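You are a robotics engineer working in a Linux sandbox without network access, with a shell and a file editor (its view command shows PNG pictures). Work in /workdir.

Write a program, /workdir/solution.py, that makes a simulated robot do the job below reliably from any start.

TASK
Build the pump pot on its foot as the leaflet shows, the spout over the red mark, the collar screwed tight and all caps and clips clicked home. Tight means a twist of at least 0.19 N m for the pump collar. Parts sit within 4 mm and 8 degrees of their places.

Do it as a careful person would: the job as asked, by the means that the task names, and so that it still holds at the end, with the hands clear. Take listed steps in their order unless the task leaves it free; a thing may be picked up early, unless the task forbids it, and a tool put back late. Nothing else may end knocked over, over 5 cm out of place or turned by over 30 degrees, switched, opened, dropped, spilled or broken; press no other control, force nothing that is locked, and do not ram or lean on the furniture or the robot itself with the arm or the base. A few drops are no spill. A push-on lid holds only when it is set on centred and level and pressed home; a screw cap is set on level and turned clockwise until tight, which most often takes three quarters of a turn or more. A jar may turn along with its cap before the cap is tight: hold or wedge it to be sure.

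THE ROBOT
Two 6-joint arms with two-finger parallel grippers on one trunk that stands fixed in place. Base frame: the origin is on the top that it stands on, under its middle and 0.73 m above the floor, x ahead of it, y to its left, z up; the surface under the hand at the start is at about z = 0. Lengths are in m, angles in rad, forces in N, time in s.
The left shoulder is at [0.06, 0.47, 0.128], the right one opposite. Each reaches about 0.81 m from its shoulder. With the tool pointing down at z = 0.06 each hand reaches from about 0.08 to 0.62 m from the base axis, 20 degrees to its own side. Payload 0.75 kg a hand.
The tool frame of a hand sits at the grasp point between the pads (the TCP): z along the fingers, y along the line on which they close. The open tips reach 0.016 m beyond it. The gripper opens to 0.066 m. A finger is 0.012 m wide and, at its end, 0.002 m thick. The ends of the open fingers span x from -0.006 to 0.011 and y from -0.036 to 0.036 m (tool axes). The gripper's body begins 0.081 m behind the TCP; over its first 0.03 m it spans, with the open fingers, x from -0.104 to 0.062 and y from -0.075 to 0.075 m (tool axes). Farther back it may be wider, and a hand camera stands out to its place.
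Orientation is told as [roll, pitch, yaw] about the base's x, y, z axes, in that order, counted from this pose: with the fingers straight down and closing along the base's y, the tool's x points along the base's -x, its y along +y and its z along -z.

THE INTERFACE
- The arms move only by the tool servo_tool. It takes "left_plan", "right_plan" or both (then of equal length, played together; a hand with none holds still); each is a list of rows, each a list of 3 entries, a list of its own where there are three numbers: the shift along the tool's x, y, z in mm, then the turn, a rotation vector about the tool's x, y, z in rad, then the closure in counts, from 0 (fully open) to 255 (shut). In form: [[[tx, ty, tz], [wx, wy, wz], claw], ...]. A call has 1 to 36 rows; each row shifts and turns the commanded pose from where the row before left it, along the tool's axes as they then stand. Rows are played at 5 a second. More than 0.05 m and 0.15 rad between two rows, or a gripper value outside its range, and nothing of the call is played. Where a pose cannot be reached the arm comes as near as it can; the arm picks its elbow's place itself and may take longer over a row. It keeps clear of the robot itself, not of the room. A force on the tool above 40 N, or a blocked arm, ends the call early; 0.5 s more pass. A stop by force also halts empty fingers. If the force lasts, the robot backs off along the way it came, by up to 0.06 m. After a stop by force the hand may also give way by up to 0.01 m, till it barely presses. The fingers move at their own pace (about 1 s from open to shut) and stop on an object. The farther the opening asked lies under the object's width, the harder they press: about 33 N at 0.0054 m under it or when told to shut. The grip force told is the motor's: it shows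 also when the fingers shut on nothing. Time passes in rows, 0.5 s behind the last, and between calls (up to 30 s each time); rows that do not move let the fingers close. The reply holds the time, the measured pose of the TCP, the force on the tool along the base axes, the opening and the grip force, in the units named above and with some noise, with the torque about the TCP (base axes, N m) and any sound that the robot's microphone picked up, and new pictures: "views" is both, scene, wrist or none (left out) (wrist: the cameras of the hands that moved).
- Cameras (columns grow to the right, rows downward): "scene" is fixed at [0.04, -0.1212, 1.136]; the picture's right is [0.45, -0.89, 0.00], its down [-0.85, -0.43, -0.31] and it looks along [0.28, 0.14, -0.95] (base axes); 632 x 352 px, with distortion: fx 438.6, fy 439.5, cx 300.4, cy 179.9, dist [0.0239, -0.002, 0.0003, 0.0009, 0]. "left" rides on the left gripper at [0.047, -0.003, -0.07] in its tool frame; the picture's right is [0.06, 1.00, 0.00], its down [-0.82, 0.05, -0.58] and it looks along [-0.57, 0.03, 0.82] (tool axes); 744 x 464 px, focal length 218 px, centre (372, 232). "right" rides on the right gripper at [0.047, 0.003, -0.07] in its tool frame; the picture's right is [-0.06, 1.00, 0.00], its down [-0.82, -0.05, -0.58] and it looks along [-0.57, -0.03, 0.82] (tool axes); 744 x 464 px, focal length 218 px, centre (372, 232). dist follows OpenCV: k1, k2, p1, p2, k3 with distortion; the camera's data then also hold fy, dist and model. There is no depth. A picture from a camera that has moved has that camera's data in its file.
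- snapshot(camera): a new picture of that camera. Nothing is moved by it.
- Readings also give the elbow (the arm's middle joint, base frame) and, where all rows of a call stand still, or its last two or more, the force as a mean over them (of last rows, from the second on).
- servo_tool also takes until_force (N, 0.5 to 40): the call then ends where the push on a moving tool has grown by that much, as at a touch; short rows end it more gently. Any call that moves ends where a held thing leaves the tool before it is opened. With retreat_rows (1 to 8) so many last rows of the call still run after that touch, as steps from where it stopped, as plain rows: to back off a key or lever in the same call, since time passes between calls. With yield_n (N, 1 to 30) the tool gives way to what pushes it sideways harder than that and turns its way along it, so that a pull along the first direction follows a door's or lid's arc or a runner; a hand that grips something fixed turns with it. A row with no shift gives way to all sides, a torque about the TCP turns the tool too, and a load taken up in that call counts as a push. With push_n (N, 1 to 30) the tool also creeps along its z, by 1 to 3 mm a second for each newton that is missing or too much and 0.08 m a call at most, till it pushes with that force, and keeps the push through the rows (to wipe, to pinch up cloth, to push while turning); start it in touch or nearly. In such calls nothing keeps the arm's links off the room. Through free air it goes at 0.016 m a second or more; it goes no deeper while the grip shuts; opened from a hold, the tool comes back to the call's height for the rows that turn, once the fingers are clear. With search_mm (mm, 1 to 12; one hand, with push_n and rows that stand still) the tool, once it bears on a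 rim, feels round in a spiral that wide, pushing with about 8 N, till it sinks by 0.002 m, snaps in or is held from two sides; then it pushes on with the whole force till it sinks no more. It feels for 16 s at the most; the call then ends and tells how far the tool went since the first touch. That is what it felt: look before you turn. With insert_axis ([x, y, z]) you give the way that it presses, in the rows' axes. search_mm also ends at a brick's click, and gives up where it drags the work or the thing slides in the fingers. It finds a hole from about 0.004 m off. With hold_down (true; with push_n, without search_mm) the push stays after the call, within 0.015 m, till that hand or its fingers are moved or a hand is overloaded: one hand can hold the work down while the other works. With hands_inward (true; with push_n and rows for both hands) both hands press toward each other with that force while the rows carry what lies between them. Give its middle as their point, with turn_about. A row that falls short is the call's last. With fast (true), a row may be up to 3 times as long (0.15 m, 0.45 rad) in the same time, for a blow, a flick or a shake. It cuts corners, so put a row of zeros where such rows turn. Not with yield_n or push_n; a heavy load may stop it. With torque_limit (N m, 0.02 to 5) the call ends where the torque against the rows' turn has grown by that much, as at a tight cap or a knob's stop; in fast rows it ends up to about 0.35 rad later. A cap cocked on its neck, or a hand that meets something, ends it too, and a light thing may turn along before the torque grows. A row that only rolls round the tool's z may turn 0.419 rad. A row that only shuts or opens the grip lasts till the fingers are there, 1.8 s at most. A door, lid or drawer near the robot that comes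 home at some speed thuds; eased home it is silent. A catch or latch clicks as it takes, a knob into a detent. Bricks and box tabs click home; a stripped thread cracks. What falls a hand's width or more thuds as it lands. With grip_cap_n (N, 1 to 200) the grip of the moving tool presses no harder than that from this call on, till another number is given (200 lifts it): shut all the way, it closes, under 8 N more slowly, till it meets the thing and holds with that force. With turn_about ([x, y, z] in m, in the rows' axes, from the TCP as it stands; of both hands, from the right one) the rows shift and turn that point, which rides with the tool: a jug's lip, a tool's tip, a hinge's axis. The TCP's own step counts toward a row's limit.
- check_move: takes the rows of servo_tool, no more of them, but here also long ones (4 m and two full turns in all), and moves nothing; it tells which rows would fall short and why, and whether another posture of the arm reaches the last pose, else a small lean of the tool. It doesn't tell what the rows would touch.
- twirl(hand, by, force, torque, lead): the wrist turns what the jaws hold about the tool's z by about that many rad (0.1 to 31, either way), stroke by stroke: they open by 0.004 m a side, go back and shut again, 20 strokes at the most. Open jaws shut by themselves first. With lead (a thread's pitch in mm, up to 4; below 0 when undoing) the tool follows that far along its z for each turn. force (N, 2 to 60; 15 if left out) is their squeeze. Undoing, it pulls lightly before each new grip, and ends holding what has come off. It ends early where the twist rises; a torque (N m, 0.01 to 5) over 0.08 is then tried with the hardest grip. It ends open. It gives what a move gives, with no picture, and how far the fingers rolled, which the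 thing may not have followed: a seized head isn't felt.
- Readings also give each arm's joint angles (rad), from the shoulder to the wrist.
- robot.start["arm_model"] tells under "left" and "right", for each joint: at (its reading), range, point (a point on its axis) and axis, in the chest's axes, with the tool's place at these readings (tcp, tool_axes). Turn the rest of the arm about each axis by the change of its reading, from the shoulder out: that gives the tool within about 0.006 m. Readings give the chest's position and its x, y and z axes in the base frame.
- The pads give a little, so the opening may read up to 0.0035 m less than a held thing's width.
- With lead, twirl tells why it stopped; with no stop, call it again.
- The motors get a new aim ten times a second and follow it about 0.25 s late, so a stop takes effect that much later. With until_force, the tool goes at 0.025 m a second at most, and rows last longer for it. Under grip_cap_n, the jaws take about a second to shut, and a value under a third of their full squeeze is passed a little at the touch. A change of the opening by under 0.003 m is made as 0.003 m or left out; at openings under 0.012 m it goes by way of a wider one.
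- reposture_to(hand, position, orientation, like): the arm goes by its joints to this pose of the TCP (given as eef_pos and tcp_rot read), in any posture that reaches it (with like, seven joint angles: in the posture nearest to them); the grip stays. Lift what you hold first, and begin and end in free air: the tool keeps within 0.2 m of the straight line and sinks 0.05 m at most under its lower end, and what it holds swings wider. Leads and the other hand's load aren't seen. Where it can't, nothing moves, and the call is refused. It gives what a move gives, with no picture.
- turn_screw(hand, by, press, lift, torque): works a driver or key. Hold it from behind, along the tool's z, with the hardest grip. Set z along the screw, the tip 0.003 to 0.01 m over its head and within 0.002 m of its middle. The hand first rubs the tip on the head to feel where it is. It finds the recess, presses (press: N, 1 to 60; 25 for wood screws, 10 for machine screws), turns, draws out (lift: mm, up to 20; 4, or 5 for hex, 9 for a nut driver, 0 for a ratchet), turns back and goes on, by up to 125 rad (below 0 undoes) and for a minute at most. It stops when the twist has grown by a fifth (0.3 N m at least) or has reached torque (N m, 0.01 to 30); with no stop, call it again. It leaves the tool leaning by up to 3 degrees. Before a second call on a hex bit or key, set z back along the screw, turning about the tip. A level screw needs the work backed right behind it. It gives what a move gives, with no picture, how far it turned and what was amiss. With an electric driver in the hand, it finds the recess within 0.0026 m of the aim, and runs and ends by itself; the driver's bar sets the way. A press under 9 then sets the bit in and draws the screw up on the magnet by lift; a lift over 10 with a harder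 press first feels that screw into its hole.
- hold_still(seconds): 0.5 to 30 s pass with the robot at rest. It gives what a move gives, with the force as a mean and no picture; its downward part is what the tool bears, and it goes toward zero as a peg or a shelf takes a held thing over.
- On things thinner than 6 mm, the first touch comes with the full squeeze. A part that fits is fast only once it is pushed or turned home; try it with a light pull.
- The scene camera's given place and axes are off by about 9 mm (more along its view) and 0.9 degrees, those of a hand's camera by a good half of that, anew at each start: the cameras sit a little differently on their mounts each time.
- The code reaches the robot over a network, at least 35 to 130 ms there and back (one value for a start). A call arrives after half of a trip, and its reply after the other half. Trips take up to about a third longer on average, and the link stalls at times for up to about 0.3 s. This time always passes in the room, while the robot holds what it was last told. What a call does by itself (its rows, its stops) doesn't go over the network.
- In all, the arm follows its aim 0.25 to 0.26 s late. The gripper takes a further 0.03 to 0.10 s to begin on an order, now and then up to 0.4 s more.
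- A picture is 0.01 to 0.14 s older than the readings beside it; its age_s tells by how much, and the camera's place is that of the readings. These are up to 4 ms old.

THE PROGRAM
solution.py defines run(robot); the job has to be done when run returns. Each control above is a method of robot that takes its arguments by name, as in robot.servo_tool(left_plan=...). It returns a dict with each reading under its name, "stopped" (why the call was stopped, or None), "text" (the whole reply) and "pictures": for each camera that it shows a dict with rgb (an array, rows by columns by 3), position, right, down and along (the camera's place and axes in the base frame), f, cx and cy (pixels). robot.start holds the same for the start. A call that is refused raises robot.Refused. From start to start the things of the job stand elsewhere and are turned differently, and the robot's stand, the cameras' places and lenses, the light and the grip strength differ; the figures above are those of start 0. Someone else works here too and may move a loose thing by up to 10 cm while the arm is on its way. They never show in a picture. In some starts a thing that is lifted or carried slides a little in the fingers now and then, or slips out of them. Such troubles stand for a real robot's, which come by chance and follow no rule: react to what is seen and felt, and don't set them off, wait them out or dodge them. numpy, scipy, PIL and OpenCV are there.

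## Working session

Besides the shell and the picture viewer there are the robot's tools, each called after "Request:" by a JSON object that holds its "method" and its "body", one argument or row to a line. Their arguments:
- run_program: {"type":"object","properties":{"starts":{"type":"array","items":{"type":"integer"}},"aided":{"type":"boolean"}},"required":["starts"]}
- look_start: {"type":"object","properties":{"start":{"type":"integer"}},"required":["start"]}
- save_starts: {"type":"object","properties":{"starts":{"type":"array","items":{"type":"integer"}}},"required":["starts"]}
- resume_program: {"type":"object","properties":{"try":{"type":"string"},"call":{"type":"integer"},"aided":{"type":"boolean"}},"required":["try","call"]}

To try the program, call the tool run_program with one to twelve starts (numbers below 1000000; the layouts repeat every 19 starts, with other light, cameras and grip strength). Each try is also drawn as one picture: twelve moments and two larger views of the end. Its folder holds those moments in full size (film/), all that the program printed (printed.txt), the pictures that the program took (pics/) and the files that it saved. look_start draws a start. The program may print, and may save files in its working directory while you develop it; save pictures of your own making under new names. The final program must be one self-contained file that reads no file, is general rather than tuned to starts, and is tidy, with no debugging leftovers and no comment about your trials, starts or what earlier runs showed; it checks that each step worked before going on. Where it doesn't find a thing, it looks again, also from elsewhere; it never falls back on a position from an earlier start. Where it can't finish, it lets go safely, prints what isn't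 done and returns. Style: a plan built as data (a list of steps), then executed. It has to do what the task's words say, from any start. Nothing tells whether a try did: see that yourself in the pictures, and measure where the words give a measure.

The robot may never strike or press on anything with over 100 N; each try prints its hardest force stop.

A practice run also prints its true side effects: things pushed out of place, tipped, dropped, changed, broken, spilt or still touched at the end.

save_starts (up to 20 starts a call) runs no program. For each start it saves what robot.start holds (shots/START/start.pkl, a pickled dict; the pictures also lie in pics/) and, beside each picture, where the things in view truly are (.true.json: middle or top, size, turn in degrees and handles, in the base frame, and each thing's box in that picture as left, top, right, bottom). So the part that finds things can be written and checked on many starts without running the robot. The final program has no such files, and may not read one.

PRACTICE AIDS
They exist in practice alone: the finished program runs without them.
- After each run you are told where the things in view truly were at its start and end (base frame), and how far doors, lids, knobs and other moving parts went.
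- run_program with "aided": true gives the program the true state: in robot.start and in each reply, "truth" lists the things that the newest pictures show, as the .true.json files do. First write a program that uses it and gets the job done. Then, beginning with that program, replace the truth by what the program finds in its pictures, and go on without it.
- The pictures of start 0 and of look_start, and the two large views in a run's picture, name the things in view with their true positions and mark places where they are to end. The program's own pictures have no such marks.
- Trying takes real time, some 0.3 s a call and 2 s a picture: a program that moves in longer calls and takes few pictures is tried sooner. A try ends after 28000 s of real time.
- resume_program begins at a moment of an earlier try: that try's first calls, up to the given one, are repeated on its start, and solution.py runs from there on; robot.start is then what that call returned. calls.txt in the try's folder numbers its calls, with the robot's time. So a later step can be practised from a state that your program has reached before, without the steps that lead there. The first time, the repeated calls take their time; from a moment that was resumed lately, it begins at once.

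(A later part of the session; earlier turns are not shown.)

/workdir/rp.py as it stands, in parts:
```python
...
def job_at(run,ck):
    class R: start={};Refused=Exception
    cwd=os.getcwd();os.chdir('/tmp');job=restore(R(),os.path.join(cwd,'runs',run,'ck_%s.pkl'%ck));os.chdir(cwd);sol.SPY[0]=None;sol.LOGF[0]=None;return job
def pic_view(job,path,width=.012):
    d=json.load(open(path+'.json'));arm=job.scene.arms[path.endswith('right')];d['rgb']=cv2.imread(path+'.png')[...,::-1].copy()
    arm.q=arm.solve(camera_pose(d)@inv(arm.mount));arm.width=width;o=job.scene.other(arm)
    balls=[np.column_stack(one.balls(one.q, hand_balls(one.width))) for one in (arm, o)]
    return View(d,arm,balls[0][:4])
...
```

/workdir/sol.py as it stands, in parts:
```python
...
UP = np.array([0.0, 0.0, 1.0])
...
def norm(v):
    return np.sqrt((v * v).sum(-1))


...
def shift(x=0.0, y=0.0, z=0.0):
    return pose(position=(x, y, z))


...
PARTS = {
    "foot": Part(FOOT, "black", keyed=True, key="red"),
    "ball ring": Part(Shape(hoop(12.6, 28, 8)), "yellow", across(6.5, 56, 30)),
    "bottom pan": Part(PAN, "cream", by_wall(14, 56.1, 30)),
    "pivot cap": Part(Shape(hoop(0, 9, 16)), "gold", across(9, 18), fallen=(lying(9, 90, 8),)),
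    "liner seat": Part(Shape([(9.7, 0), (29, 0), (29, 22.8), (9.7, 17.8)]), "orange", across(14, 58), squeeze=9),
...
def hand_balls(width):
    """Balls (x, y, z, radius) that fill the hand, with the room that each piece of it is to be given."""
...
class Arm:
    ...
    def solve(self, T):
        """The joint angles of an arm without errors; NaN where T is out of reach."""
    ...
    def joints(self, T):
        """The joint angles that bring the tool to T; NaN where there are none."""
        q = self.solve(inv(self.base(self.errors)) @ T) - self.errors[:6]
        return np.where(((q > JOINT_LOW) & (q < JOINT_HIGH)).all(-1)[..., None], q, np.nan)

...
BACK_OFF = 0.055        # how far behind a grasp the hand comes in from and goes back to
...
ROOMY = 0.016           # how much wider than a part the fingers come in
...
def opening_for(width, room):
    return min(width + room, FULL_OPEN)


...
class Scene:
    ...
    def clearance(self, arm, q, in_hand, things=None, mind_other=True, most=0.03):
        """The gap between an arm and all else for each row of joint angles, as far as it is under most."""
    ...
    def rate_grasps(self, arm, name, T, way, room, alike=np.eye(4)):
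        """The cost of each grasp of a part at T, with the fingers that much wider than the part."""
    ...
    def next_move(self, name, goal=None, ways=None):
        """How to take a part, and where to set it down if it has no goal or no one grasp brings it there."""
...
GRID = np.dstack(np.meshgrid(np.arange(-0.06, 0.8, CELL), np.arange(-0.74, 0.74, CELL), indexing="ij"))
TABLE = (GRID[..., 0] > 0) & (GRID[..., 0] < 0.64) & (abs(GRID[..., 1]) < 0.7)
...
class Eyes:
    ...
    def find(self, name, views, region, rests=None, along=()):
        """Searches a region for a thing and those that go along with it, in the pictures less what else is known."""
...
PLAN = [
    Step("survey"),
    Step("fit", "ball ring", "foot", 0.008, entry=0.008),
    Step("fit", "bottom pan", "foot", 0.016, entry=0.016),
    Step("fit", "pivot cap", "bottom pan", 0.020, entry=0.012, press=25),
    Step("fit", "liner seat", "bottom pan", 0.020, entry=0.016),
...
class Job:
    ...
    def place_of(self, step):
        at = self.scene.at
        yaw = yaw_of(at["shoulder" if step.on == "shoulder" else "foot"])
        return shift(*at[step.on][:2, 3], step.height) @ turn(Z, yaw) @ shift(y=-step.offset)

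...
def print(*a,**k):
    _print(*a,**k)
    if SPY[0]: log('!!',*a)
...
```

```bash
cd /workdir && for d in runs/032_start*; do echo "--- $d"; awk '/===== 8 /{f=1} /===== 9 /{f=0} f' $d/log.txt | grep "fit sight\|check_home\|lower\|!!\|next_move\|heard" | sed -e 's/  */ /g' -e 's/\[ /[/g' -e 's/ fit / /' | awk '{k=$1 $3 $4 $5; if(k==p) next; p=k; print}' | sed -e 's/moved .*mm mid/mid/' | cut -c1-130; done
```

```text
--- runs/032_start0
[404 528] next_move neck seal left w3 cost 2.0 pitch 15 stop None
[426 552] sight neck seal hand m0.72 c0.95 n312 mid [262.1 19.2 195. ] tilt 0.1 true [261. 20. 194.] 1 -159.0
[426 552] sight glass liner m0.72 c0.83 n276 mid [269.5 22.9 104.3] tilt 0.5 true [269. 24. 105.] 0 -122.0
[433 558] lower 4 [-0.4 -2.7 1.9] F [1.5 -4.5 12.3]
[438 563] check_home neck seal m0.80 c0.85 n185 mid [270.3 23.3 156. ] tilt 0.2 true [271. 23. 154.] 0 -150.0
--- runs/032_start1
[526 592] next_move neck seal left w3 cost 2.0 pitch 15 stop None
[554 624] sight neck seal hand m0.65 c0.94 n337 mid [320.1 68. 194.8] tilt 1.2 true [315. 68. 194.] 1 -45.0
[554 624] sight glass liner m0.71 c0.78 n258 mid [323.1 66. 104.1] tilt 0.3 true [319. 67. 105.] 0 158.0
[565 633] lower 4 [0.1 -0.9 1.7] F [-1.8 1.8 7. ]
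[570 637] check_home neck seal m0.83 c0.88 n209 mid [323.4 66.4 155.9] tilt 0.4 true [319. 67. 154.] 0 -44.0
--- runs/032_start10
[387 475] next_move neck seal right w3 cost 2.2 pitch 15 stop None
[405 495] !! neck seal: the right arm cannot go that way
[405 495] next_move neck seal right w3 cost 2.1 pitch 15 stop None
[421 508] !! neck seal: the right arm cannot go that way
[425 513] next_move neck seal right w3 cost 2.1 pitch 15 stop None
[441 527] !! neck seal: the right arm cannot go that way
[441 527] next_move neck seal right w3 cost 2.1 pitch 15 stop None
[457 540] !! neck seal: the right arm cannot go that way
[457 540] next_move neck seal right w3 cost 2.1 pitch 15 stop None
[473 552] !! neck seal: the right arm cannot go that way
[473 552] !! GAVE UP 8 neck seal
--- runs/032_start11
[416 518] next_move neck seal right w3 cost 2.0 pitch 15 stop None
[439 547] sight neck seal hand m0.72 c0.94 n303 mid [351.2 -30.5 190.7] tilt 0.7 true [350. -28. 190.] 0 80.0
[439 547] sight glass liner m0.69 c0.77 n273 mid [352.1 -30.3 105.1] tilt 0.2 true [351. -28. 105.] 0 -126.0
[444 552] lower 4 [0.1 0.2 0.1] F [5.6 6.4 2.3]
[449 557] check_home neck seal m0.55 c0.91 n195 mid [354.8 -28.9 155.5] tilt 0.2 true [347. -30. 169.] 34 73.0
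--- runs/032_start12
[380 464] next_move neck seal left w3 cost 2.5 pitch 15 stop None
[408 494] sight neck seal hand m0.56 c0.93 n294 mid [326.6 69.5 195.9] tilt 0.9 true [327. 66. 195.] 1 111.0
[408 494] sight glass liner m0.58 c0.82 n250 mid [334.2 70.7 105. ] tilt 0.5 true [334. 68. 105.] 0 47.0
[418 502] lower 4 [-1.3 0.8 0.3] F [-2.5 3.9 3.2]
[423 506] check_home neck seal m0.67 c0.87 n190 mid [333.6 71.8 155.9] tilt 0.5 true [334. 69. 154.] 0 113.0
--- runs/032_start13
[431 525] next_move neck seal right w3 cost 1.7 pitch 0 stop None
[457 558] sight neck seal hand m0.69 c0.93 n355 mid [254.5 -59. 190.2] tilt 1.3 true [257. -62. 189.] 1 124.0
[457 558] sight glass liner m0.75 c0.74 n280 mid [250.6 -58.5 104.5] tilt 0.2 true [253. -61. 105.] 0 -129.0
[466 565] lower 4 [-0.4 0.1 -0. ] F [2.7 7.6 2. ]
[471 570] check_home neck seal m0.79 c0.79 n243 mid [250.4 -58.7 156.2] tilt 0.9 true [253. -62. 154.] 0 125.0
--- runs/032_start14
[389 508] next_move neck seal left w3 cost 1.9 pitch 0 stop None
[411 536] sight neck seal hand m0.68 c0.95 n384 mid [325.2 64.9 189.6] tilt 0.7 true [326. 68. 190.] 1 7.0
[411 536] sight glass liner m0.65 c0.74 n290 mid [328.9 66. 104.5] tilt 0.1 true [330. 69. 105.] 0 -109.0
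[417 542] lower 4 [-0.4 0.9 -0.3] F [1.2 -2.5 2.3]
[422 548] check_home neck seal m0.77 c0.82 n246 mid [329.4 65.6 154.8] tilt 0.3 true [330. 69. 154.] 0 6.0
--- runs/032_start2
[615 796] next_move neck seal right w3 cost 1.5 pitch 0 stop [127.2 21.8]
[650 843] lower 3 [2.9 1.9 0. ] F [0.4 1.7 7.3]
[655 849] next_move neck seal left w3 cost 1.7 pitch 0 stop None
[678 879] sight neck seal hand m0.74 c0.91 n326 mid [256.5 90. 193.8] tilt 0.4 true [255. 92. 193.] 0 123.0
[678 879] sight glass liner m0.77 c0.73 n293 mid [256.7 93.5 105. ] tilt 0.4 true [256. 95. 105.] 1 -126.0
[686 886] lower 4 [-0.3 0.4 0.5] F [1.3 -3.6 7.3]
[691 891] check_home neck seal m0.80 c0.86 n219 mid [257. 93.6 155.4] tilt 0.6 true [256. 95. 154.] 0 124.0
--- runs/032_start4
[390 514] next_move neck seal right w3 cost 2.9 pitch 15 stop None
[418 547] sight neck seal hand m0.63 c0.93 n324 mid [311. 51.4 191.9] tilt 0.7 true [312. 53. 191.] 1 29.0
[418 547] sight glass liner m0.63 c0.78 n264 mid [306.6 55.4 104.7] tilt 0.3 true [308. 57. 105.] 0 126.0
[425 553] lower 4 [0.7 0.6 0.2] F [4.8 11.4 5.5]
[430 558] check_home neck seal m0.81 c0.86 n212 mid [307.1 55.5 156. ] tilt 0.8 true [308. 57. 154.] 0 29.0
--- runs/032_start5
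--- runs/032_start6
[471 559] next_move neck seal left w3 cost 2.2 pitch 15 stop None
[495 587] sight neck seal hand m0.57 c0.94 n316 mid [326. 55.3 195.2] tilt 0.2 true [325. 59. 194.] 1 -132.0
[495 587] sight glass liner m0.58 c0.81 n270 mid [326.2 54.4 105.1] tilt 0.3 true [325. 58. 105.] 0 -45.0
[505 596] lower 4 [0.6 -1. 2.3] F [2.3 -5.5 12. ]
[510 602] check_home neck seal m0.39 c0.41 n181 mid [329. 55.5 155. ] tilt 0.4 true [326. 57. 169.] 18 -135.0
[513 609] check_home neck seal m0.41 c0.22 n369 mid [326.3 54.1 154. ] tilt 1.0 true [326. 57. 169.] 18 -135.0
[516 615] check_home neck seal m0.43 c0.41 n528 mid [326.3 54.1 154.2] tilt 0.7 true [326. 57. 169.] 18 -135.0
[548 650] lower 7 [0.4 -0.3 0.9] F [-0.8 -1.1 13.7]
[552 654] check_home neck seal m0.45 c0.82 n182 mid [325. 55.2 154.9] tilt 0.4 true [322. 61. 169.] 36 -145.0
--- runs/032_start8
[367 446] next_move neck seal right w3 cost 2.1 pitch 15 stop None
[390 475] sight neck seal hand m0.74 c0.94 n347 mid [356.3 -19.3 192.3] tilt 0.2 true [349. -22. 192.] 1 -112.0
[390 475] sight glass liner m0.69 c0.82 n295 mid [357.9 -22.1 104.8] tilt 0.1 true [350. -24. 105.] 0 -111.0
[396 480] lower 4 [-1. 0.9 0.3] F [5.5 7. 2. ]
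[401 485] check_home neck seal m0.79 c0.89 n198 mid [357.7 -22.5 155.2] tilt 0.3 true [350. -25. 154.] 0 -113.0
```

```bash
cd /workdir && sed -n '/^\[439 /,/^\[449 /p' runs/032_start11/log.txt | cut -c1-170; echo; sed -n '/^\[495 /,/^\[510 /p' runs/032_start6/log.txt | cut -c1-170; echo; grep -B14 -A3 "lower 7" runs/031_start*/log.txt | grep "check_home\|lower 7" | sed -e 's/  */ /g' | sed -e 's/moved .*mm mid/mid/' | cut -c1-170; for r in 4 14; do awk '/===== 12 /{f=1} /===== 13 /{f=0} f' runs/032_start$r/log.txt | grep "check_home\|lower\|!!" | sed -e 's/  */ /g' | cut -c1-190; done
```

```text
[439 547] fit sight neck seal hand m0.72 c0.94 n303 moved [ 0.5  0.2 -0. ]° [-0.1  0.  -0.2]mm mid [351.2 -30.5 190.7] tilt 0.7 true [350. -28. 190.] 0 80.0
[439 547] fit sight neck seal hand m0.73 c0.94 n303 moved [ 0.5  0.1 -0.1]° [-0.1  0.  -0.2]mm mid [351.2 -30.5 190.7] tilt 0.8 true [350. -28. 190.] 0 80.0
[439 547] fit sight glass liner  m0.69 c0.77 n273 moved [-0.1 -0.1  0. ]° [0.8 0.4 0.2]mm mid [352.1 -30.3 105.1] tilt 0.2 true [351. -28. 105.] 0 -126.0
[442 550] settle [0.4 0.8 0. ] 0.1°
[443 551]    at [-0.3 -0.4  0.8] 0.4° F [6.2 7.6 3.4] w4.8
[444 552]    at [0.1 0.2 0.1] 0.2° F [5.6 6.4 2.3] w4.8
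[444 552] lower 4 [0.1 0.2 0.1] F [5.6 6.4 2.3]
[446 554] jaws right 12.6
[449 557] review 

[495 587] fit sight neck seal hand m0.57 c0.94 n316 moved [-0.2  0.7 -0.1]° [ 0.1 -0.1 -0.2]mm mid [326.   55.3 195.2] tilt 0.2 true [325.  59. 194.] 1 -132.0
[495 587] fit sight neck seal hand m0.58 c0.94 n316 moved [-0.1  0.7 -0. ]° [ 0.1 -0.1 -0.2]mm mid [326.   55.4 195.2] tilt 0.3 true [325.  59. 194.] 1 -132.0
[495 587] fit sight glass liner  m0.58 c0.81 n270 moved [-0.1 -0.3 -0. ]° [-2.7 -0.1  0.2]mm mid [326.2  54.4 105.1] tilt 0.3 true [325.  58. 105.] 0 -45.0
[501 593] settle [0.2 0.8 1.6] 0.2°
[502 594]    at [ 1.2 -0.9  6.2] 0.3° F [-1.   1.6  0.4] w5.2
[503 594]    at [ 0.8 -1.4  4.6] 0.3° F [ 1.6 -2.2  3.1] w5.2
[504 595]    at [ 1.  -1.3  2.4] 0.4° F [ 0.5 -4.7 10.8] w5.2
[505 596]    at [ 0.6 -1.   2.3] 0.7° F [ 2.3 -5.5 12. ] w5.2
[505 596] lower 4 [ 0.6 -1.   2.3] F [ 2.3 -5.5 12. ]
[507 599] jaws left 12.9
[510 602] review 

runs/031_start3/log.txt-[636 918] fit check_home neck seal m0.78 c0.95 n698 mid [348.6 59.7 167. ] tilt 14.8 true [353. 60. 166.] 15 173.0
runs/031_start3/log.txt-[636 918] fit check_home neck seal m0.48 c0.64 n770 mid [348.9 59.1 173.5] tilt 2.2 true [353. 60. 166.] 15 173.0
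runs/031_start3/log.txt:[657 942] lower 7 [-0. -0.1 -0.1] F [ 0.7 -0.3 3.1]
runs/031_start3/log.txt-[661 947] fit check_home neck seal m0.87 c0.90 n194 mid [348.5 61.5 155.3] tilt 0.2 true [353. 61. 154.] 0 170.0
runs/031_start3/log.txt-[661 947] fit check_home neck seal m0.87 c0.89 n196 mid [348.5 61.5 155.4] tilt 0.4 true [353. 61. 154.] 0 170.0
[815 1052] lower 4 [1.8 0.2 0.7] F [ 2.7 4.2 10.9]
[820 1057] fit check_home bellows m0.79 c0.36 n139 moved [-0.5 0.4 -0. ]° [0. 2.2 0.3]mm mid [306.2 57. 200.1] tilt 0.6 true [307. 58. 200.] 0 -81.0
[820 1057] fit check_home bellows m0.79 c0.36 n139 moved [-0.9 0.6 -0. ]° [-0.1 1.9 0.4]mm mid [306.1 56.8 200.3] tilt 1.0 true [307. 58. 200.] 0 -81.0
[820 1057] fit check_home bellows m0.80 c0.34 n151 moved [-1.2 0.6 0. ]° [-0.3 1.5 -7.1]mm mid [305.9 56.4 200.7] tilt 1.3 true [307. 58. 200.] 0 -81.0
[820 1057] fit check_home bellows m0.48 c0.39 n202 moved [8.1 0.1 0. ]° [-3.1 -1.8 0.1]mm mid [303. 53. 215.9] tilt 8.1 true [307. 58. 200.] 0 -81.0
[820 1057] fit check_home bellows m0.48 c0.39 n203 moved [8.1 0.1 0. ]° [-3.2 -2. -7.8]mm mid [303. 52.9 216.1] tilt 8.1 true [307. 58. 200.] 0 -81.0
[820 1057] fit check_home bellows m0.42 c0.40 n196 moved [-3.6 -1.1 -0. ]° [ -2.1 -1.3 -14.9]mm mid [304.1 53.6 216.9] tilt 3.8 true [307. 58. 200.] 0 -81.0
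[820 1057] fit check_home bellows m0.25 c0.24 n249 moved [-0.9 5.2 -0. ]° [-1.2 -2. -2.9]mm mid [304.9 52.9 236.9] tilt 5.2 true [307. 58. 200.] 0 -81.0
[825 1070] fit check_home bellows m0.77 c0.25 n286 moved [-0.6 0.5 0. ]° [-0.2 1.7 0.7]mm mid [306. 56.6 200.5] tilt 0.8 true [307. 58. 200.] 0 -81.0
[825 1070] fit check_home bellows m0.77 c0.24 n286 moved [-0.9 0.9 0. ]° [-0.2 1.7 0.7]mm mid [305.9 56.6 200.5] tilt 1.2 true [307. 58. 200.] 0 -81.0
[825 1070] fit check_home bellows m0.77 c0.24 n286 moved [-0.9 0.9 0. ]° [-0.2 1.7 -7.3]mm mid [305.9 56.6 200.6] tilt 1.2 true [307. 58. 200.] 0 -81.0
[825 1070] fit check_home bellows m0.48 c0.28 n374 moved [-10.8 -7. 0. ]° [-1.2 0.6 -0.3]mm mid [305. 55.5 215.6] tilt 12.8 true [307. 58. 200.] 0 -81.0
[825 1070] fit check_home bellows m0.41 c0.29 n370 moved [ 7.4 -3.8 0. ]° [ 0.1 -2. -8.9]mm mid [306.3 52.9 214.9] tilt 8.3 true [307. 58. 200.] 0 -81.0
[825 1070] fit check_home bellows m0.39 c0.27 n368 moved [-2.8 2.2 -0. ]° [ 0.8 -1.2 -15.1]mm mid [307. 53.7 216.7] tilt 3.6 true [307. 58. 200.] 0 -81.0
[825 1070] fit check_home bellows m0.24 c0.21 n405 moved [-4.1 5.9 0. ]° [-0.9 1.3 -8.1]mm mid [305.2 56.2 231.8] tilt 7.2 true [307. 58. 200.] 0 -81.0
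[828 1074] fit check_home bellows m0.77 c0.25 n401 moved [-0.1 0. -0. ]° [-0.2 1.8 0.7]mm mid [306. 56.7 200.5] tilt 0.1 true [307. 58. 200.] 0 -81.0
[828 1074] fit check_home bellows m0.77 c0.26 n402 moved [-0.2 0. -0. ]° [-0.2 1.8 0.7]mm mid [306. 56.7 200.6] tilt 0.2 true [307. 58. 200.] 0 -81.0
[828 1074] fit check_home bellows m0.77 c0.25 n403 moved [-0.2 0.1 0. ]° [-0.2 1.8 -7.3]mm mid [306. 56.7 200.6] tilt 0.2 true [307. 58. 200.] 0 -81.0
[828 1074] fit check_home bellows m0.41 c0.29 n498 moved [ 8.6 -2.5 0. ]° [-0.3 -1.3 -1.2]mm mid [305.8 53.5 214.7] tilt 8.9 true [307. 58. 200.] 0 -81.0
[828 1074] fit check_home bellows m0.37 c0.26 n496 moved [4.8 0.8 0. ]° [-0.6 -0. -9.2]mm mid [305.6 54.9 214.6] tilt 4.8 true [307. 58. 200.] 0 -81.0
[828 1074] fit check_home bellows m0.31 c0.27 n515 moved [ 4.5 -3.6 0. ]° [-2.1 0.7 -6.1]mm mid [304.1 55.5 225.7] tilt 5.8 true [307. 58. 200.] 0 -81.0
[828 1074] fit check_home bellows m0.24 c0.22 n566 moved [-2.6 4. 0. ]° [-1.1 0.4 -5.8]mm mid [305.1 55.2 234. ] tilt 4.8 true [307. 58. 200.] 0 -81.0
[828 1074] !! FALSE ALARM the bellows does not sit in its place
[707 941] lower 4 [ 0.4 -0.6 0.2] F [0.2 1.4 4.6]
[712 946] fit check_home bellows m0.82 c0.20 n261 moved [ 0.2 -0.2 0. ]° [-0.4 0.7 0.6]mm mid [330.1 66.2 200.4] tilt 0.3 true [331. 70. 200.] 0 -85.0
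[712 946] fit check_home bellows m0.82 c0.21 n260 moved [ 0.3 -0.4 0. ]° [-0.3 0.7 0.7]mm mid [330.2 66.2 200.5] tilt 0.5 true [331. 70. 200.] 0 -85.0
[712 946] fit check_home bellows m0.82 c0.20 n260 moved [ 0.3 -0.3 0. ]° [-0.3 0.6 -7.2]mm mid [330.1 66.2 200.6] tilt 0.5 true [331. 70. 200.] 0 -85.0
[712 946] fit check_home bellows m0.82 c0.20 n259 moved [ 0.2 -0.3 0. ]° [ -0.4 0.6 -15. ]mm mid [330.1 66.1 200.8] tilt 0.3 true [331. 70. 200.] 0 -85.0
[712 946] fit check_home bellows m0.61 c0.37 n281 moved [ 4.7 -0.4 0. ]° [ 0. 0.8 -4.1]mm mid [330.5 66.3 219.7] tilt 4.7 true [331. 70. 200.] 0 -85.0
[712 946] fit check_home bellows m0.55 c0.44 n304 moved [ 0.6 -3. 0. ]° [-1.7 -0.4 -3. ]mm mid [328.8 65.1 228.9] tilt 3.1 true [331. 70. 200.] 0 -85.0
[712 946] fit check_home bellows m0.57 c0.40 n309 moved [ 1.1 -1.7 -0. ]° [ -1.2 -0.5 -11. ]mm mid [329.3 65. 228.9] tilt 2.0 true [331. 70. 200.] 0 -85.0
[715 952] fit check_home bellows m0.70 c0.19 n396 moved [ 0.8 -0. 0. ]° [ 0.1 1. -0.3]mm mid [330.6 66.6 199.5] tilt 0.8 true [331. 70. 200.] 0 -85.0
[715 952] fit check_home bellows m0.71 c0.19 n394 moved [ 1.6 -0.3 -0. ]° [ 0.1 1.2 -0.3]mm mid [330.6 66.7 199.5] tilt 1.7 true [331. 70. 200.] 0 -85.0
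[715 952] fit check_home bellows m0.70 c0.19 n394 moved [ 1.6 -0.3 -0. ]° [ 0.1 1.2 -8.3]mm mid [330.6 66.7 199.5] tilt 1.7 true [331. 70. 200.] 0 -85.0
[715 952] fit check_home bellows m0.70 c0.18 n394 moved [ 1.6 -0.7 -0. ]° [ -0. 1.2 -16.4]mm mid [330.5 66.7 199.5] tilt 1.8 true [331. 70. 200.] 0 -85.0
[715 952] fit check_home bellows m0.48 c0.29 n442 moved [ 4.1 -2.9 0. ]° [-0.4 2.2 -7.5]mm mid [330.1 67.7 216.3] tilt 5.0 true [331. 70. 200.] 0 -85.0
[715 952] fit check_home bellows m0.44 c0.30 n459 moved [ 3. -0.8 0. ]° [-0.3 0.8 -9.3]mm mid [330.2 66.3 222.5] tilt 3.1 true [331. 70. 200.] 0 -85.0
[715 952] fit check_home bellows m0.40 c0.26 n503 moved [2.7 2. 0. ]° [-0.2 -0.9 -9.7]mm mid [330.3 64.6 230.2] tilt 3.4 true [331. 70. 200.] 0 -85.0
[718 958] fit check_home bellows m0.71 c0.19 n587 moved [0.2 0. 0. ]° [ 0.2 0.8 -0.4]mm mid [330.6 66.4 199.5] tilt 0.2 true [331. 70. 200.] 0 -85.0
[718 958] fit check_home bellows m0.72 c0.18 n584 moved [1. 0.4 0. ]° [ 0.1 1. -0.4]mm mid [330.6 66.5 199.4] tilt 1.1 true [331. 70. 200.] 0 -85.0
[718 958] fit check_home bellows m0.72 c0.18 n593 moved [0.9 0.3 0. ]° [ 0.1 1. -8.4]mm mid [330.6 66.5 199.5] tilt 0.9 true [331. 70. 200.] 0 -85.0
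[718 958] fit check_home bellows m0.72 c0.19 n590 moved [ 1.1 0.1 -0. ]° [ 0.1 1. -16.4]mm mid [330.6 66.5 199.5] tilt 1.1 true [331. 70. 200.] 0 -85.0
[718 958] fit check_home bellows m0.44 c0.32 n703 moved [ 0.1 -2. 0. ]° [-1.1 -0.1 -1.9]mm mid [329.3 65.4 221.9] tilt 2.0 true [331. 70. 200.] 0 -85.0
[718 958] fit check_home bellows m0.44 c0.32 n708 moved [ 1.4 -3.4 -0. ]° [-0.8 1.3 -9.3]mm mid [329.7 66.8 222.6] tilt 3.7 true [331. 70. 200.] 0 -85.0
[718 958] fit check_home bellows m0.41 c0.27 n762 moved [ 2.5 -0.6 -0. ]° [ -0.9 -0.6 -10.6]mm mid [329.6 65. 229.2] tilt 2.5 true [331. 70. 200.] 0 -85.0
[718 958] !! FALSE ALARM the bellows does not sit in its place
```

```bash
cd /workdir && cat sh.py; ls runs/032_start11/fits | grep "^04[34]" | head -30; ls runs/032_start4/fits | grep bellows | tail -30
```

```text
import sys,glob,cv2,numpy as np
# sh.py RUN pattern... -> v/a.png
run=glob.glob('runs/%s*'%sys.argv[1])[0];fs=[]
for p in sys.argv[2:] or ['']: fs+=sorted(glob.glob(run+'/fits/*%s*.jpg'%p))
ims=[cv2.resize(cv2.imread(f),(300,300)) for f in fs[:30]];c=min(len(ims),5)
while len(ims)%c: ims.append(np.zeros_like(ims[0]))
cv2.imwrite('v/a.png',np.vstack([np.hstack(ims[i:i+c]) for i in range(0,len(ims),c)]));print(len(fs))
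0436_097_neckseal.jpg
0436_097_neckseal.pkl
0436_098_neckseal.jpg
0436_098_neckseal.pkl
0439_099_neckseal.jpg
0439_099_neckseal.pkl
0439_100_neckseal.jpg
0439_100_neckseal.pkl
0439_101_glassliner.jpg
0439_101_glassliner.pkl
0449_102_neckseal.jpg
0449_102_neckseal.pkl
0449_103_neckseal.jpg
0449_103_neckseal.pkl
0820_218_bellows.jpg
0820_218_bellows.pkl
0825_219_bellows.jpg
0825_219_bellows.pkl
0825_220_bellows.jpg
0825_220_bellows.pkl
0825_221_bellows.jpg
0825_221_bellows.pkl
0825_222_bellows.jpg
0825_222_bellows.pkl
0825_223_bellows.jpg
0825_223_bellows.pkl
0825_224_bellows.jpg
0825_224_bellows.pkl
0825_225_bellows.jpg
0825_225_bellows.pkl
0828_226_bellows.jpg
0828_226_bellows.pkl
0828_227_bellows.jpg
0828_227_bellows.pkl
0828_228_bellows.jpg
0828_228_bellows.pkl
0828_229_bellows.jpg
0828_229_bellows.pkl
0828_230_bellows.jpg
0828_230_bellows.pkl
0828_231_bellows.jpg
0828_231_bellows.pkl
0828_232_bellows.jpg
0828_232_bellows.pkl
```

```bash
cd /workdir && cat > ms.py <<'E'
import sys,glob,cv2,numpy as np
# ms.py RUN:pattern ... -> v/a.png  (first match of each)
fs=[]
for a in sys.argv[1:]:
    r,p=a.split(':');fs+=sorted(glob.glob('runs/%s/fits/*%s*.jpg'%(r,p)))[:1]
ims=[cv2.resize(cv2.imread(f),(300,300)) for f in fs[:30]];c=min(len(ims),5)
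while len(ims)%c: ims.append(np.zeros_like(ims[0]))
cv2.imwrite('v/a.png',np.vstack([np.hstack(ims[i:i+c]) for i in range(0,len(ims),c)]));print(len(fs))
E
python ms.py 032_start11:0439_099 032_start11:0449_102 032_start6:0510_ 032_start6:0513_ 032_start6:0552_ 032_start4:0820_ 032_start4:0825_ 032_start14:0712_ 032_start14:0715_ 032_start14:0718_
```

```text
10
```

View /workdir/v/a.png

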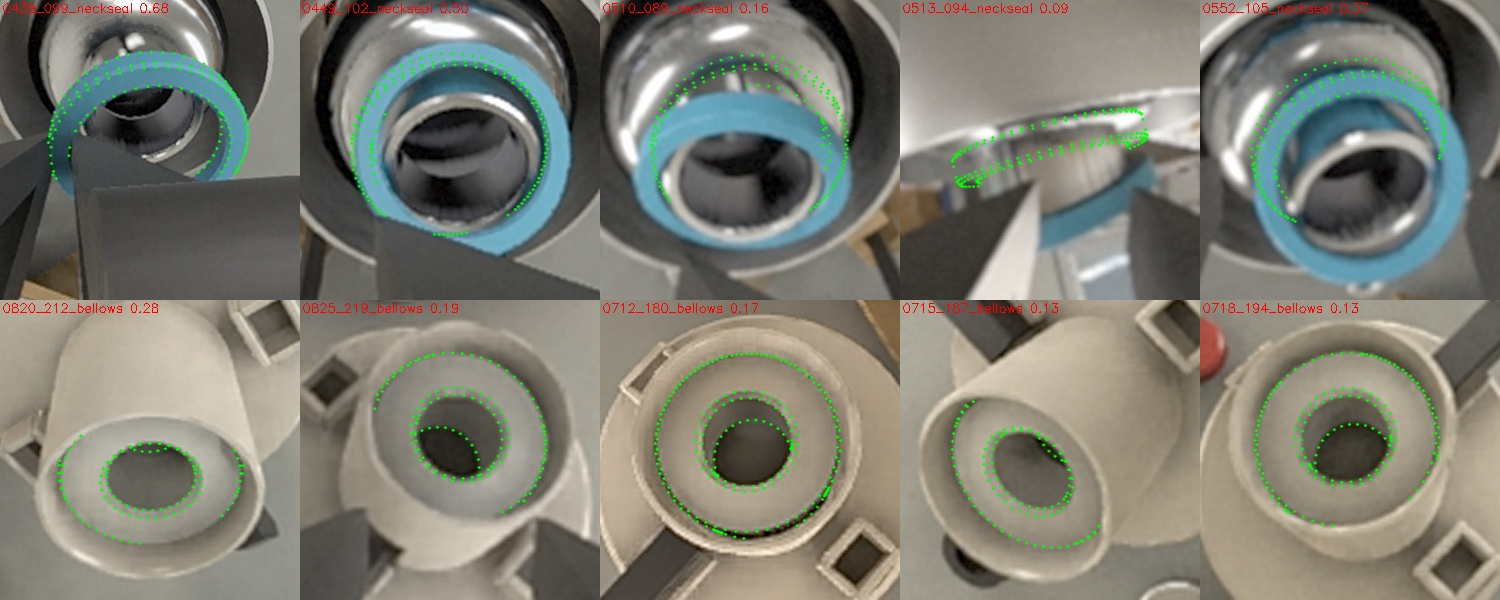

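```bash
cd /workdir && ./lg 032_start1 690 790 | tail -40; echo ======; ./lg 032_start5 215 260 | tail -40
```

```text
[691 754] == checkpoint 9 TRUE [320. 65. 181.]
[691 754] ===== 10 riser tube
[691 754] next_move riser tube right w47 cost 2.9 pitch 60 stop None
[697 765] approach riser tube m0.76 c0.76 n215 moved [1. -0.3 0.2]° [0.4 1.1 0.1]mm mid [484.7 -87.8 14.2] tilt 81.9 true [480. -88. 17.] 83 -19.0
[701 768] approach riser tube m0.74 c0.75 n226 moved [-0.2 0.1 -0. ]° [-0.2 0. 0.2]mm mid [484.5 -87.8 14.4] tilt 81.6 true [480. -88. 17.] 83 -19.0
[713 779] take riser tube hand m0.80 c0.76 n226 moved [0.1 -1.9 0. ]° [0.1 0.6 -0.8]mm mid [477.6 -100.2 49.6] tilt 82.0 true [473. -100. 49.] 82 -19.0
[718 789] sight riser tube hand m0.87 c0.84 n226 moved [-0. -0.1 -0. ]° [-0.1 -0. -0. ]mm mid [323.1 62.8 306.6] tilt 0.7 true [320. 64. 306.] 1 141.0
[718 789] sight shoulder m0.78 c0.96 n479 moved [-0.2 0.2 1.2]° [-1.7 1.8 0.6]mm mid [322.8 64.4 182.7] tilt 0.3 true [320. 65. 181.] 0 -79.0
[724 795] sight riser tube hand m0.85 c0.92 n225 moved [0. 0.3 0. ]° [-0.1 0. 0.1]mm mid [323.4 65.6 251.6] tilt 0.5 true [320. 66. 251.] 0 142.0
[724 795] sight shoulder m0.74 c0.95 n523 moved [0.1 -0.2 0.2]° [0.3 0.6 0.6]mm mid [323. 64.8 182.7] tilt 0.2 true [320. 65. 181.] 0 -79.0
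[759 822] lower 4 [0.3 1.5 0.4] F [0.5 0. 1.4]
[764 827] check_home riser tube m0.95 c0.71 n44 moved [-0.3 0.5 0. ]° [0.2 0.6 1.1]mm mid [323.3 65.5 119.6] tilt 0.6 true [320. 66. 119.] 0 142.0
[764 827] == checkpoint 10 TRUE [320. 66. 119.]
[764 827] ===== 11 spout
[764 827] next_move spout right w53 cost 3.2 pitch 38 stop [159.8 -38.5]
[767 836] MOVED pouring spout [0.07, -0.072, 0.007] [0.022, -0.082, 0.007]
[768 836] MOVED pouring spout [0.022, -0.082, 0.007] [-0.018, -0.09, 0.007]
[768 836] approach spout m0.22 c0.15 n109 moved [-0.5 -0.1 -5.3]° [-1.9 4.2 0.2]mm mid [72.2 -69.6 7.3] tilt 89.5 true [-18. -90. 7.] 90 150.0
[768 836] !! spout: the spout is not where it was
[777 856] find spout m0.62 c0.81 [-13.8 -91.9 7.8] tilt 90 [-0.018, -0.09, 0.007]
[777 856] !! spout: no hand can take the spout
[777 856] !! spout: no hand can take the spout
[777 856] !! spout: no hand can take the spout
[777 856] !! spout: no hand can take the spout
[777 856] !! GAVE UP 11 spout
======
[217 298] sight liner seat hand m0.73 c0.91 n298 moved [-0.1 0.1 -0. ]° [-0. 0. 0.1]mm mid [316.7 25.5 66.4] tilt 1.1 true [316. 26. 68.] 3 -159.0
[217 298] sight bottom pan m0.68 c0.93 n631 moved [-0.5 -0. -0. ]° [-0.1 -0.6 0.3]mm mid [315.3 26.4 30.3] tilt 0.5 true [315. 26. 30.] 0 57.0
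[236 314] lower 4 [0.3 -0.4 -0.9] F [1. -3.4 7.5]
[241 320] check_home liner seat m0.91 c0.91 n182 moved [-0.5 0.3 -0. ]° [0.6 0.5 0.7]mm mid [315.9 26.8 32.1] tilt 0.6 true [315. 26. 32.] 0 -158.0
[241 320] == checkpoint 4 TRUE [315. 26. 32.]
[241 320] ===== 5 glass liner
[241 320] next_move glass liner left w42 cost 1.3 pitch 15 stop None
[245 326] approach glass liner m0.10 c0.94 n378 moved [0. 0.1 -0. ]° [-5.1 -0.8 0. ]mm mid [414.7 222.5 66.6] tilt 0.4 true [353. 242. 44.] 90 73.0
[245 326] !! glass liner: the glass liner is not where it was
[254 340] find glass liner m0.56 c0.97 [351.7 243.8 42.9] tilt 90 [0.353, 0.242, 0.044]
[254 340] !! glass liner: no hand can take the glass liner
[254 340] !! glass liner: no hand can take the glass liner
[254 340] !! glass liner: no hand can take the glass liner
[254 340] !! glass liner: no hand can take the glass liner
[254 340] !! GAVE UP 5 glass liner
```

```bash
cd /workdir && cat src/s[0-9]*.py src/dbg.py > sol.py && cat > t11.py <<'E'
from rp import *
job=job_at('032_start1',10);sc=job.scene
P=sorted(glob.glob('runs/032_start1/pics/*.png'))[-4:];print(P)
V=[pic_view(job,p[:-4],.0659) for p in P[1:]]
for k in range(3):
    F=job.eyes.find('spout',V,TABLE&(norm(GRID-sc.at['spout'][:2,3])<.14),PARTS['spout'].rests);print(F.quality,F.T.round(3).tolist())
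    old=sc.at['spout'];sc.at['spout']=F.T
    step=PLAN[11];goal=job.place_of(step);ways={a:UP*.025 for a in sc.arms}
    for a in sc.arms:
        c=sc.rate_grasps(a,'spout',F.T,UP*.012,ROOMY);print(a.side,np.isfinite(c).sum(),PARTS['spout'].widths[np.isfinite(c[:,0])],c[np.isfinite(c)])
    try: h,s=sc.next_move('spout',goal,ways);print(h.arm.side,h.width,h.cost)
    except Trouble as e: print(e)
    sc.at['spout']=old;sc.slack=0
E
OMP_NUM_THREADS=1 python t11.py
```

```text
['runs/032_start1/pics/819_right.png', 'runs/032_start1/pics/822_left.png', 'runs/032_start1/pics/825_right.png', 'runs/032_start1/pics/828_left.png']
0.5849584834038823 [[-0.002, 0.132, 0.991, -0.022], [-0.001, -0.991, 0.132, -0.094], [1.0, -0.0, 0.002, 0.008], [0.0, 0.0, 0.0, 1.0]]
left 0 [] []
right 0 [] []
no hand can take the spout
0.5704130854588062 [[-0.002, 0.132, 0.991, -0.022], [-0.0, -0.991, 0.132, -0.094], [1.0, -0.0, 0.002, 0.008], [0.0, 0.0, 0.0, 1.0]]
left 0 [] []
right 0 [] []
no hand can take the spout
0.5698974343781611 [[-0.001, 0.132, 0.991, -0.022], [-0.001, -0.991, 0.132, -0.094], [1.0, -0.001, 0.001, 0.008], [0.0, 0.0, 0.0, 1.0]]
left 0 [] []
right 0 [] []
no hand can take the spout
```

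```bash
cd /workdir && cat >> t11.py <<'E'
a=sc.arms[1];part=PARTS['spout'];tools=(F.T@part.grasps)[:,0];q=a.joints(tools)
for k in range(len(q)):
    if np.isfinite(q[k]).all() and tools[k][2,2]<-.3:
        hb=hand_balls(opening_for(part.widths[k],ROOMY))
        print(k,part.widths[k],np.degrees(part.slants[k]).round(),(q[k]*10).round(),'gap',sc.clearance(a,q[k][None],hb,[],False)*1e3,sc.clearance(a,q[k][None],hb,[(part.shape,F.T)],False)*1e3,[n for n in sc.at if n!='spout' and sc.clearance(a,q[k][None],hb,[(PARTS[n].shape,sc.at[n])],False)<min(.002,sc.clearance(a,q[k][None],hb,[],False))], np.isfinite(a.joints(tools[k]@shift(z=-BACK_OFF))).all())
print([(k,np.isnan(a.solve(tools[k])).any(),(a.solve(tools[k])*10).round()) for k in range(len(q)) if tools[k][2,2]<-.3 and not np.isfinite(q[k]).all()])
E
OMP_NUM_THREADS=1 python t11.py | tail -30 | cut -c1-1500
```

```text
right 0 [] []
no hand can take the spout
0.5704130854588062 [[-0.002, 0.132, 0.991, -0.022], [-0.0, -0.991, 0.132, -0.094], [1.0, -0.0, 0.002, 0.008], [0.0, 0.0, 0.0, 1.0]]
left 0 [] []
right 0 [] []
no hand can take the spout
0.5698974343781611 [[-0.001, 0.132, 0.991, -0.022], [-0.001, -0.991, 0.132, -0.094], [1.0, -0.001, 0.001, 0.008], [0.0, 0.0, 0.0, 1.0]]
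left 0 [] []
right 0 [] []
no hand can take the spout
33 0.0534 30.0 [ 13.   6.  18.  10.  14. -25.] gap [-17.8] [-17.8] [] True
34 0.0534 38.0 [ 13.   5.  19.   9.  13. -24.] gap [-17.5] [-17.5] [] True
35 0.0534 45.0 [ 14.   5.  19.   8.  13. -23.] gap [-18.2] [-18.2] [] True
36 0.0534 52.0 [ 14.   4.  19.   7.  12. -22.] gap [-20.8] [-20.8] [] True
37 0.0534 60.0 [ 15.   4.  19.   6.  11. -21.] gap [-17.3] [-17.3] [] True
38 0.0534 -60.0 [15.  4. 19.  6. 11. 10.] gap [-18.6] [-18.6] [] True
39 0.0534 -52.0 [14.  4. 19.  7. 12.  9.] gap [-18.2] [-18.2] [] True
40 0.0534 -45.0 [14.  5. 19.  8. 13.  8.] gap [-17.6] [-17.6] [] True
41 0.0534 -38.0 [13.  5. 19.  9. 13.  7.] gap [-18.2] [-18.2] [] True
42 0.0534 -30.0 [13.  6. 18. 10. 14.  7.] gap [-37.9] [-37.9] [] True
79 0.0185 -15.0 [18.  1. 22.  0.  6.  1.] gap [-19.8] [-19.8] [] True
80 0.0185 0.0 [17.  3. 19.  0. 10.  1.] gap [-51.5] [-51.5] [] True
81 0.0185 15.0 [17.  4. 17.  1. 13.  1.] gap [-40.4] [-40.4] [] True
82 0.0185 30.0 [17.  6. 14.  1. 16.  0.] gap [-67.4] [-67.4] [] True
83 0.0185 38.0 [17.  7. 13.  1. 18.  0.] gap [-68.] [-68.] [] True
84 0.0185 45.0 [17.  8. 12.  1. 19.  0.] gap [-66.] [-66.] [] False
85 0.0185 52.0 [17.  9. 11.  1. 21.  0.] gap [-56.7] [-56.7] [] False
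97 0.0185 45.0 [ 18.   1.  26. -28.   3.  -2.] gap [1.9] [1.9] [] False
98 0.0185 52.0 [ 18.   1.  26. -29.   6.  -1.] gap [-16.7] [-16.7] [] True
[(74, np.False_, array([ 18.,   2.,  27., -30.,   8.,  31.])), (75, np.False_, array([ 18.,   1.,  26., -30.,   5.,  31.])), (76, np.False_, array([ 18.,   1.,  25., -29.,   3.,  30.])), (77, np.False_, array([ 18.,   1.,  25., -22.,   1.,  23.])), (78, np.False_, array([18.,  1., 24., -2.,  2.,  3.])), (86, np.False_, array([17., 10.,  9.,  0., 22.,  0.])), (87, np.False_, array([ 17.,  10.,  10.,   0.,  22., -31.])), (88, np.False_, array([ 17.,   9.,  11.,   0.,  21., -31.])), (89, np.False_, array([ 17.,   8.,  12.,   0.,  19., -31.])), (90, np.False_, array([ 17.,   7.,  13.,   0.,  18., -31.])), (91, np.False_, array([ 18.,   6.,  15.,   0.,  16., -31.])), (92, np.False_, array([ 18.,   4.,  17.,   0.,  13., -31.])), (93, np.False_, array([ 18.,   3.,  19.,  -0.,   9., -31.])), (94, np.False_, array([ 18.,   1.,  22.,  -0.,   6., -30.])), (95, np.False_, array([ 18.,   1.,  24.,  -3.,   2., -28.])), (96, np.False_, array([ 18.,   1.,  25., -24.,   1.,  -7.])), (99, np.False_, array([ 18.,   2.,  27., -30.,   8.,  -0.]))]
```

```bash
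cd /workdir && grep -h "" /dev/null; for d in runs/031_start* runs/032_start*; do grep "left the tool\|is empty\|heard\|not to be seen in\|sit right" $d/log.txt | grep -v "heard: snap$" | sed -e 's/  */ /g' | cut -c1-110 | while read l; do n=$(echo "$l" | cut -d' ' -f1 | tr -d '['); s=$(awk -v n=$n '/=====/{k=substr($1,2)+0; if(k<=n) s=$4" "$6" "$7} END{print s}' $d/log.txt); echo "${d#runs/} ($s) $l"; done; done | grep -v "(7 trim band).*thud" | cut -c1-150 | head -70
```

```text
031_start13 (3 pivot cap) [183 243] !! fit pivot cap: the left hand is empty
032_start11 (18 handle ) [1630 1883] >> heard: pop
032_start11 (18 handle ) [1634 1886] >> heard: pop
032_start12 (9 shoulder ) [477 568] >> heard: snap, snap
032_start2 (9 shoulder ) [743 956] >> heard: snap, snap
032_start2 (11 spout ) [1281 1614] >> heard: pop
032_start4 (1 ball ring) [81 141] >> stopped in row 6 (left hand): the held thing left the tool; the commanded pose is now the measured
032_start4 (1 ball ring) [82 142] !! fit ball ring: the left hand is empty
032_start4 (15 collar ) [950 1216] >> stopped in row 7 (right hand): the held thing left the tool; the commanded pose is now the measu
032_start4 (15 collar ) [951 1216] !! fit collar: the right hand is empty
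032_start4 (19 handle ) [1441 1847] >> heard: pop
032_start6 (9 shoulder ) [733 847] >> heard: pop
032_start8 (19 handle ) [1377 1653] >> heard: thud, thud
```

```bash
cd /workdir && for k in 3 9 11 17 18; do echo "step $k"; for d in runs/032_start*; do echo -n "${d#runs/032_start}: "; awk -v k=$k '$3=="====="{f=($4==k)} f' $d/log.txt | grep "] lower\|heard" | sed -e 's/\[ */[/g' -e 's/  */ /g' | awk '{if($4=="heard:") printf "%s ", $5 $6; else {gsub(/\]/,"",$7);gsub(/\]/,"",$11); printf "%s:%.1f(%.0f) ", $4,$7,$11}}' | cut -c1-230; echo; done | grep -v ": *$" | grep -v "^$"; done
```

```text
step 3
0: snap 4:0.1(12) 
1: 4:1.0(1) snap 25:0.2(12) 
10: 4:1.1(7) snap 25:-0.1(13) 
11: snap 4:0.1(8) 
12: 4:10.1(8) 4:11.7(10) 4:1.1(7) snap 25:0.1(8) 
13: 4:8.6(10) 4:11.0(-1) 4:11.9(8) 4:1.7(8) snap 25:0.6(10) 
14: 4:-0.1(8) snap 25:-1.0(1) 
2: 4:9.1(10) 4:11.3(9) snap 4:-0.0(1) 
4: snap 4:0.4(11) 
5: snap 4:-0.6(14) 
6: snap 4:0.5(8) 
8: 4:8.4(8) 4:0.5(11) snap 25:-0.5(15) 
step 9
0: 4:0.8(8) snap 30:-0.8(20) 
1: 4:12.3(10) 4:12.3(7) 4:12.5(8) 4:12.5(7) 4:12.4(10) 4:12.1(8) 4:0.5(9) snap 30:-0.6(27) 
11: 4:19.5(11) 4:18.3(14) 4:15.6(18) 4:15.2(15) 4:14.6(15) 4:13.3(10) 4:12.7(9) 30:8.4(33) 4:-0.4(12) snap 30:-2.3(21) 
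12: 4:1.5(9) snap,snap 30:-0.6(20) 
13: 4:1.9(8) snap 30:0.3(22) 
14: 4:1.1(7) snap 30:-0.2(20) 
2: 4:1.6(8) snap,snap 30:-1.0(3) 
4: 4:2.1(10) snap 30:0.4(20) 
6: 4:21.5(8) 4:20.6(8) 4:20.6(10) 4:19.9(15) 4:20.2(10) 4:19.2(20) 4:18.3(11) 30:14.8(34) 4:15.1(15) 4:15.9(14) 4:15.3(15) 4:14.4(22) 4:18.7(12) 4:17.6(22) 4:18.1(14) 4:18.0(-3) pop 4:21.9(13) 4:19.0(-2) 4:17.3(17) 4:17.6(13) 4:17.0(
8: 4:1.6(11) snap 30:0.2(18) 
step 11
0: 3:1.9(14) 4:8.7(7) 4:9.0(-5) 4:9.0(3) 4:0.9(9) snap 27:-0.5(19) 
11: 3:0.4(10) 3:1.3(8) 4:9.8(7) 4:2.8(13) snap 27:1.4(18) 
12: 3:1.0(1) 3:0.3(7) 4:1.9(13) snap 27:0.3(12) 
13: 3:-0.7(6) 3:1.3(9) 3:-0.5(7) 4:9.1(10) 4:8.5(12) 4:8.2(12) 4:8.2(12) 4:9.0(8) 4:9.4(8) 4:8.9(16) 27:-21.7(6) 4:-9.4(6) 27:-9.4(6) 4:-10.0(1) 27:-10.0(1) 4:-9.6(4) 27:-9.6(4) 4:-9.6(5) 27:-9.6(5) 
14: 4:-0.1(9) snap 27:-1.3(12) 
2: 3:0.2(8) 4:8.6(14) 4:0.2(8) 27:-2.2(34) 4:6.8(12) 4:-1.8(8) 27:-2.9(32) 4:6.2(9) 4:6.5(13) 4:7.3(13) 27:-2.3(32) 4:6.8(11) 4:6.9(12) 4:6.3(7) 4:6.8(10) 4:-0.4(15) 27:-0.5(30) 4:5.7(7) 27:4.0(-16) 4:11.2(11) 4:7.3(9) pop 
4: 3:1.8(11) 3:2.3(6) 4:2.0(0) snap 27:0.7(17) 
8: 3:-0.1(12) 3:0.3(6) 4:0.2(11) snap 27:-0.9(24) 
step 17
0: 4:1.5(11) snap 27:0.8(4) 
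11: 4:1.5(10) snap 27:0.1(15) 
12: 4:1.4(7) snap 27:0.3(14) 
14: 4:0.9(9) snap 27:-0.5(11) 
4: 4:1.6(9) snap 27:0.5(10) 
8: 4:1.4(8) snap 27:0.3(13) 
step 18
0: 4:13.5(16) 4:15.5(8) 4:15.5(8) 4:15.6(10) 4:13.9(12) 4:13.5(8) 4:14.0(-1) 27:13.7(34) 4:13.0(2) 4:13.3(9) 4:13.8(11) 4:13.1(11) 4:14.6(7) 4:13.2(12) 4:12.6(10) 4:13.0(3) 4:15.3(8) 4:14.6(7) 4:14.6(8) 4:13.7(8) 4:13.4(12) 4:13.1(7)
11: 4:22.6(11) 4:22.7(8) 4:22.4(12) 4:22.3(10) 4:21.8(18) 4:21.8(22) 4:22.7(15) 27:22.3(35) 4:22.4(15) 4:22.4(11) 4:22.0(3) 4:22.0(1) 4:22.1(9) 4:22.0(0) 4:22.1(9) 4:21.7(10) 4:17.7(7) 4:19.4(7) 4:-9.3(3) 27:-9.3(3) 4:-10.2(3) 27:-10.
12: 4:15.1(7) 4:13.8(11) 4:14.0(-9) 4:13.9(7) 4:13.7(7) 4:13.4(12) 4:14.3(7) 27:12.8(30) 4:12.6(8) 4:2.2(9) snap 27:0.8(20) 
14: 4:14.7(7) 4:14.4(7) 4:13.6(8) 4:9.3(12) 4:14.7(8) 4:13.3(7) 4:12.5(15) snap 27:12.1(17) 
4: 4:15.3(7) 4:14.9(9) 4:14.8(8) 4:14.7(7) 4:14.8(7) 4:14.4(13) 4:14.3(8) snap 27:12.7(27) 
8: 4:17.2(9) 4:17.6(7) 4:17.8(7) 4:16.7(7) 4:16.5(7) 4:16.5(7) 4:21.1(12) snap 27:18.2(24) 
```

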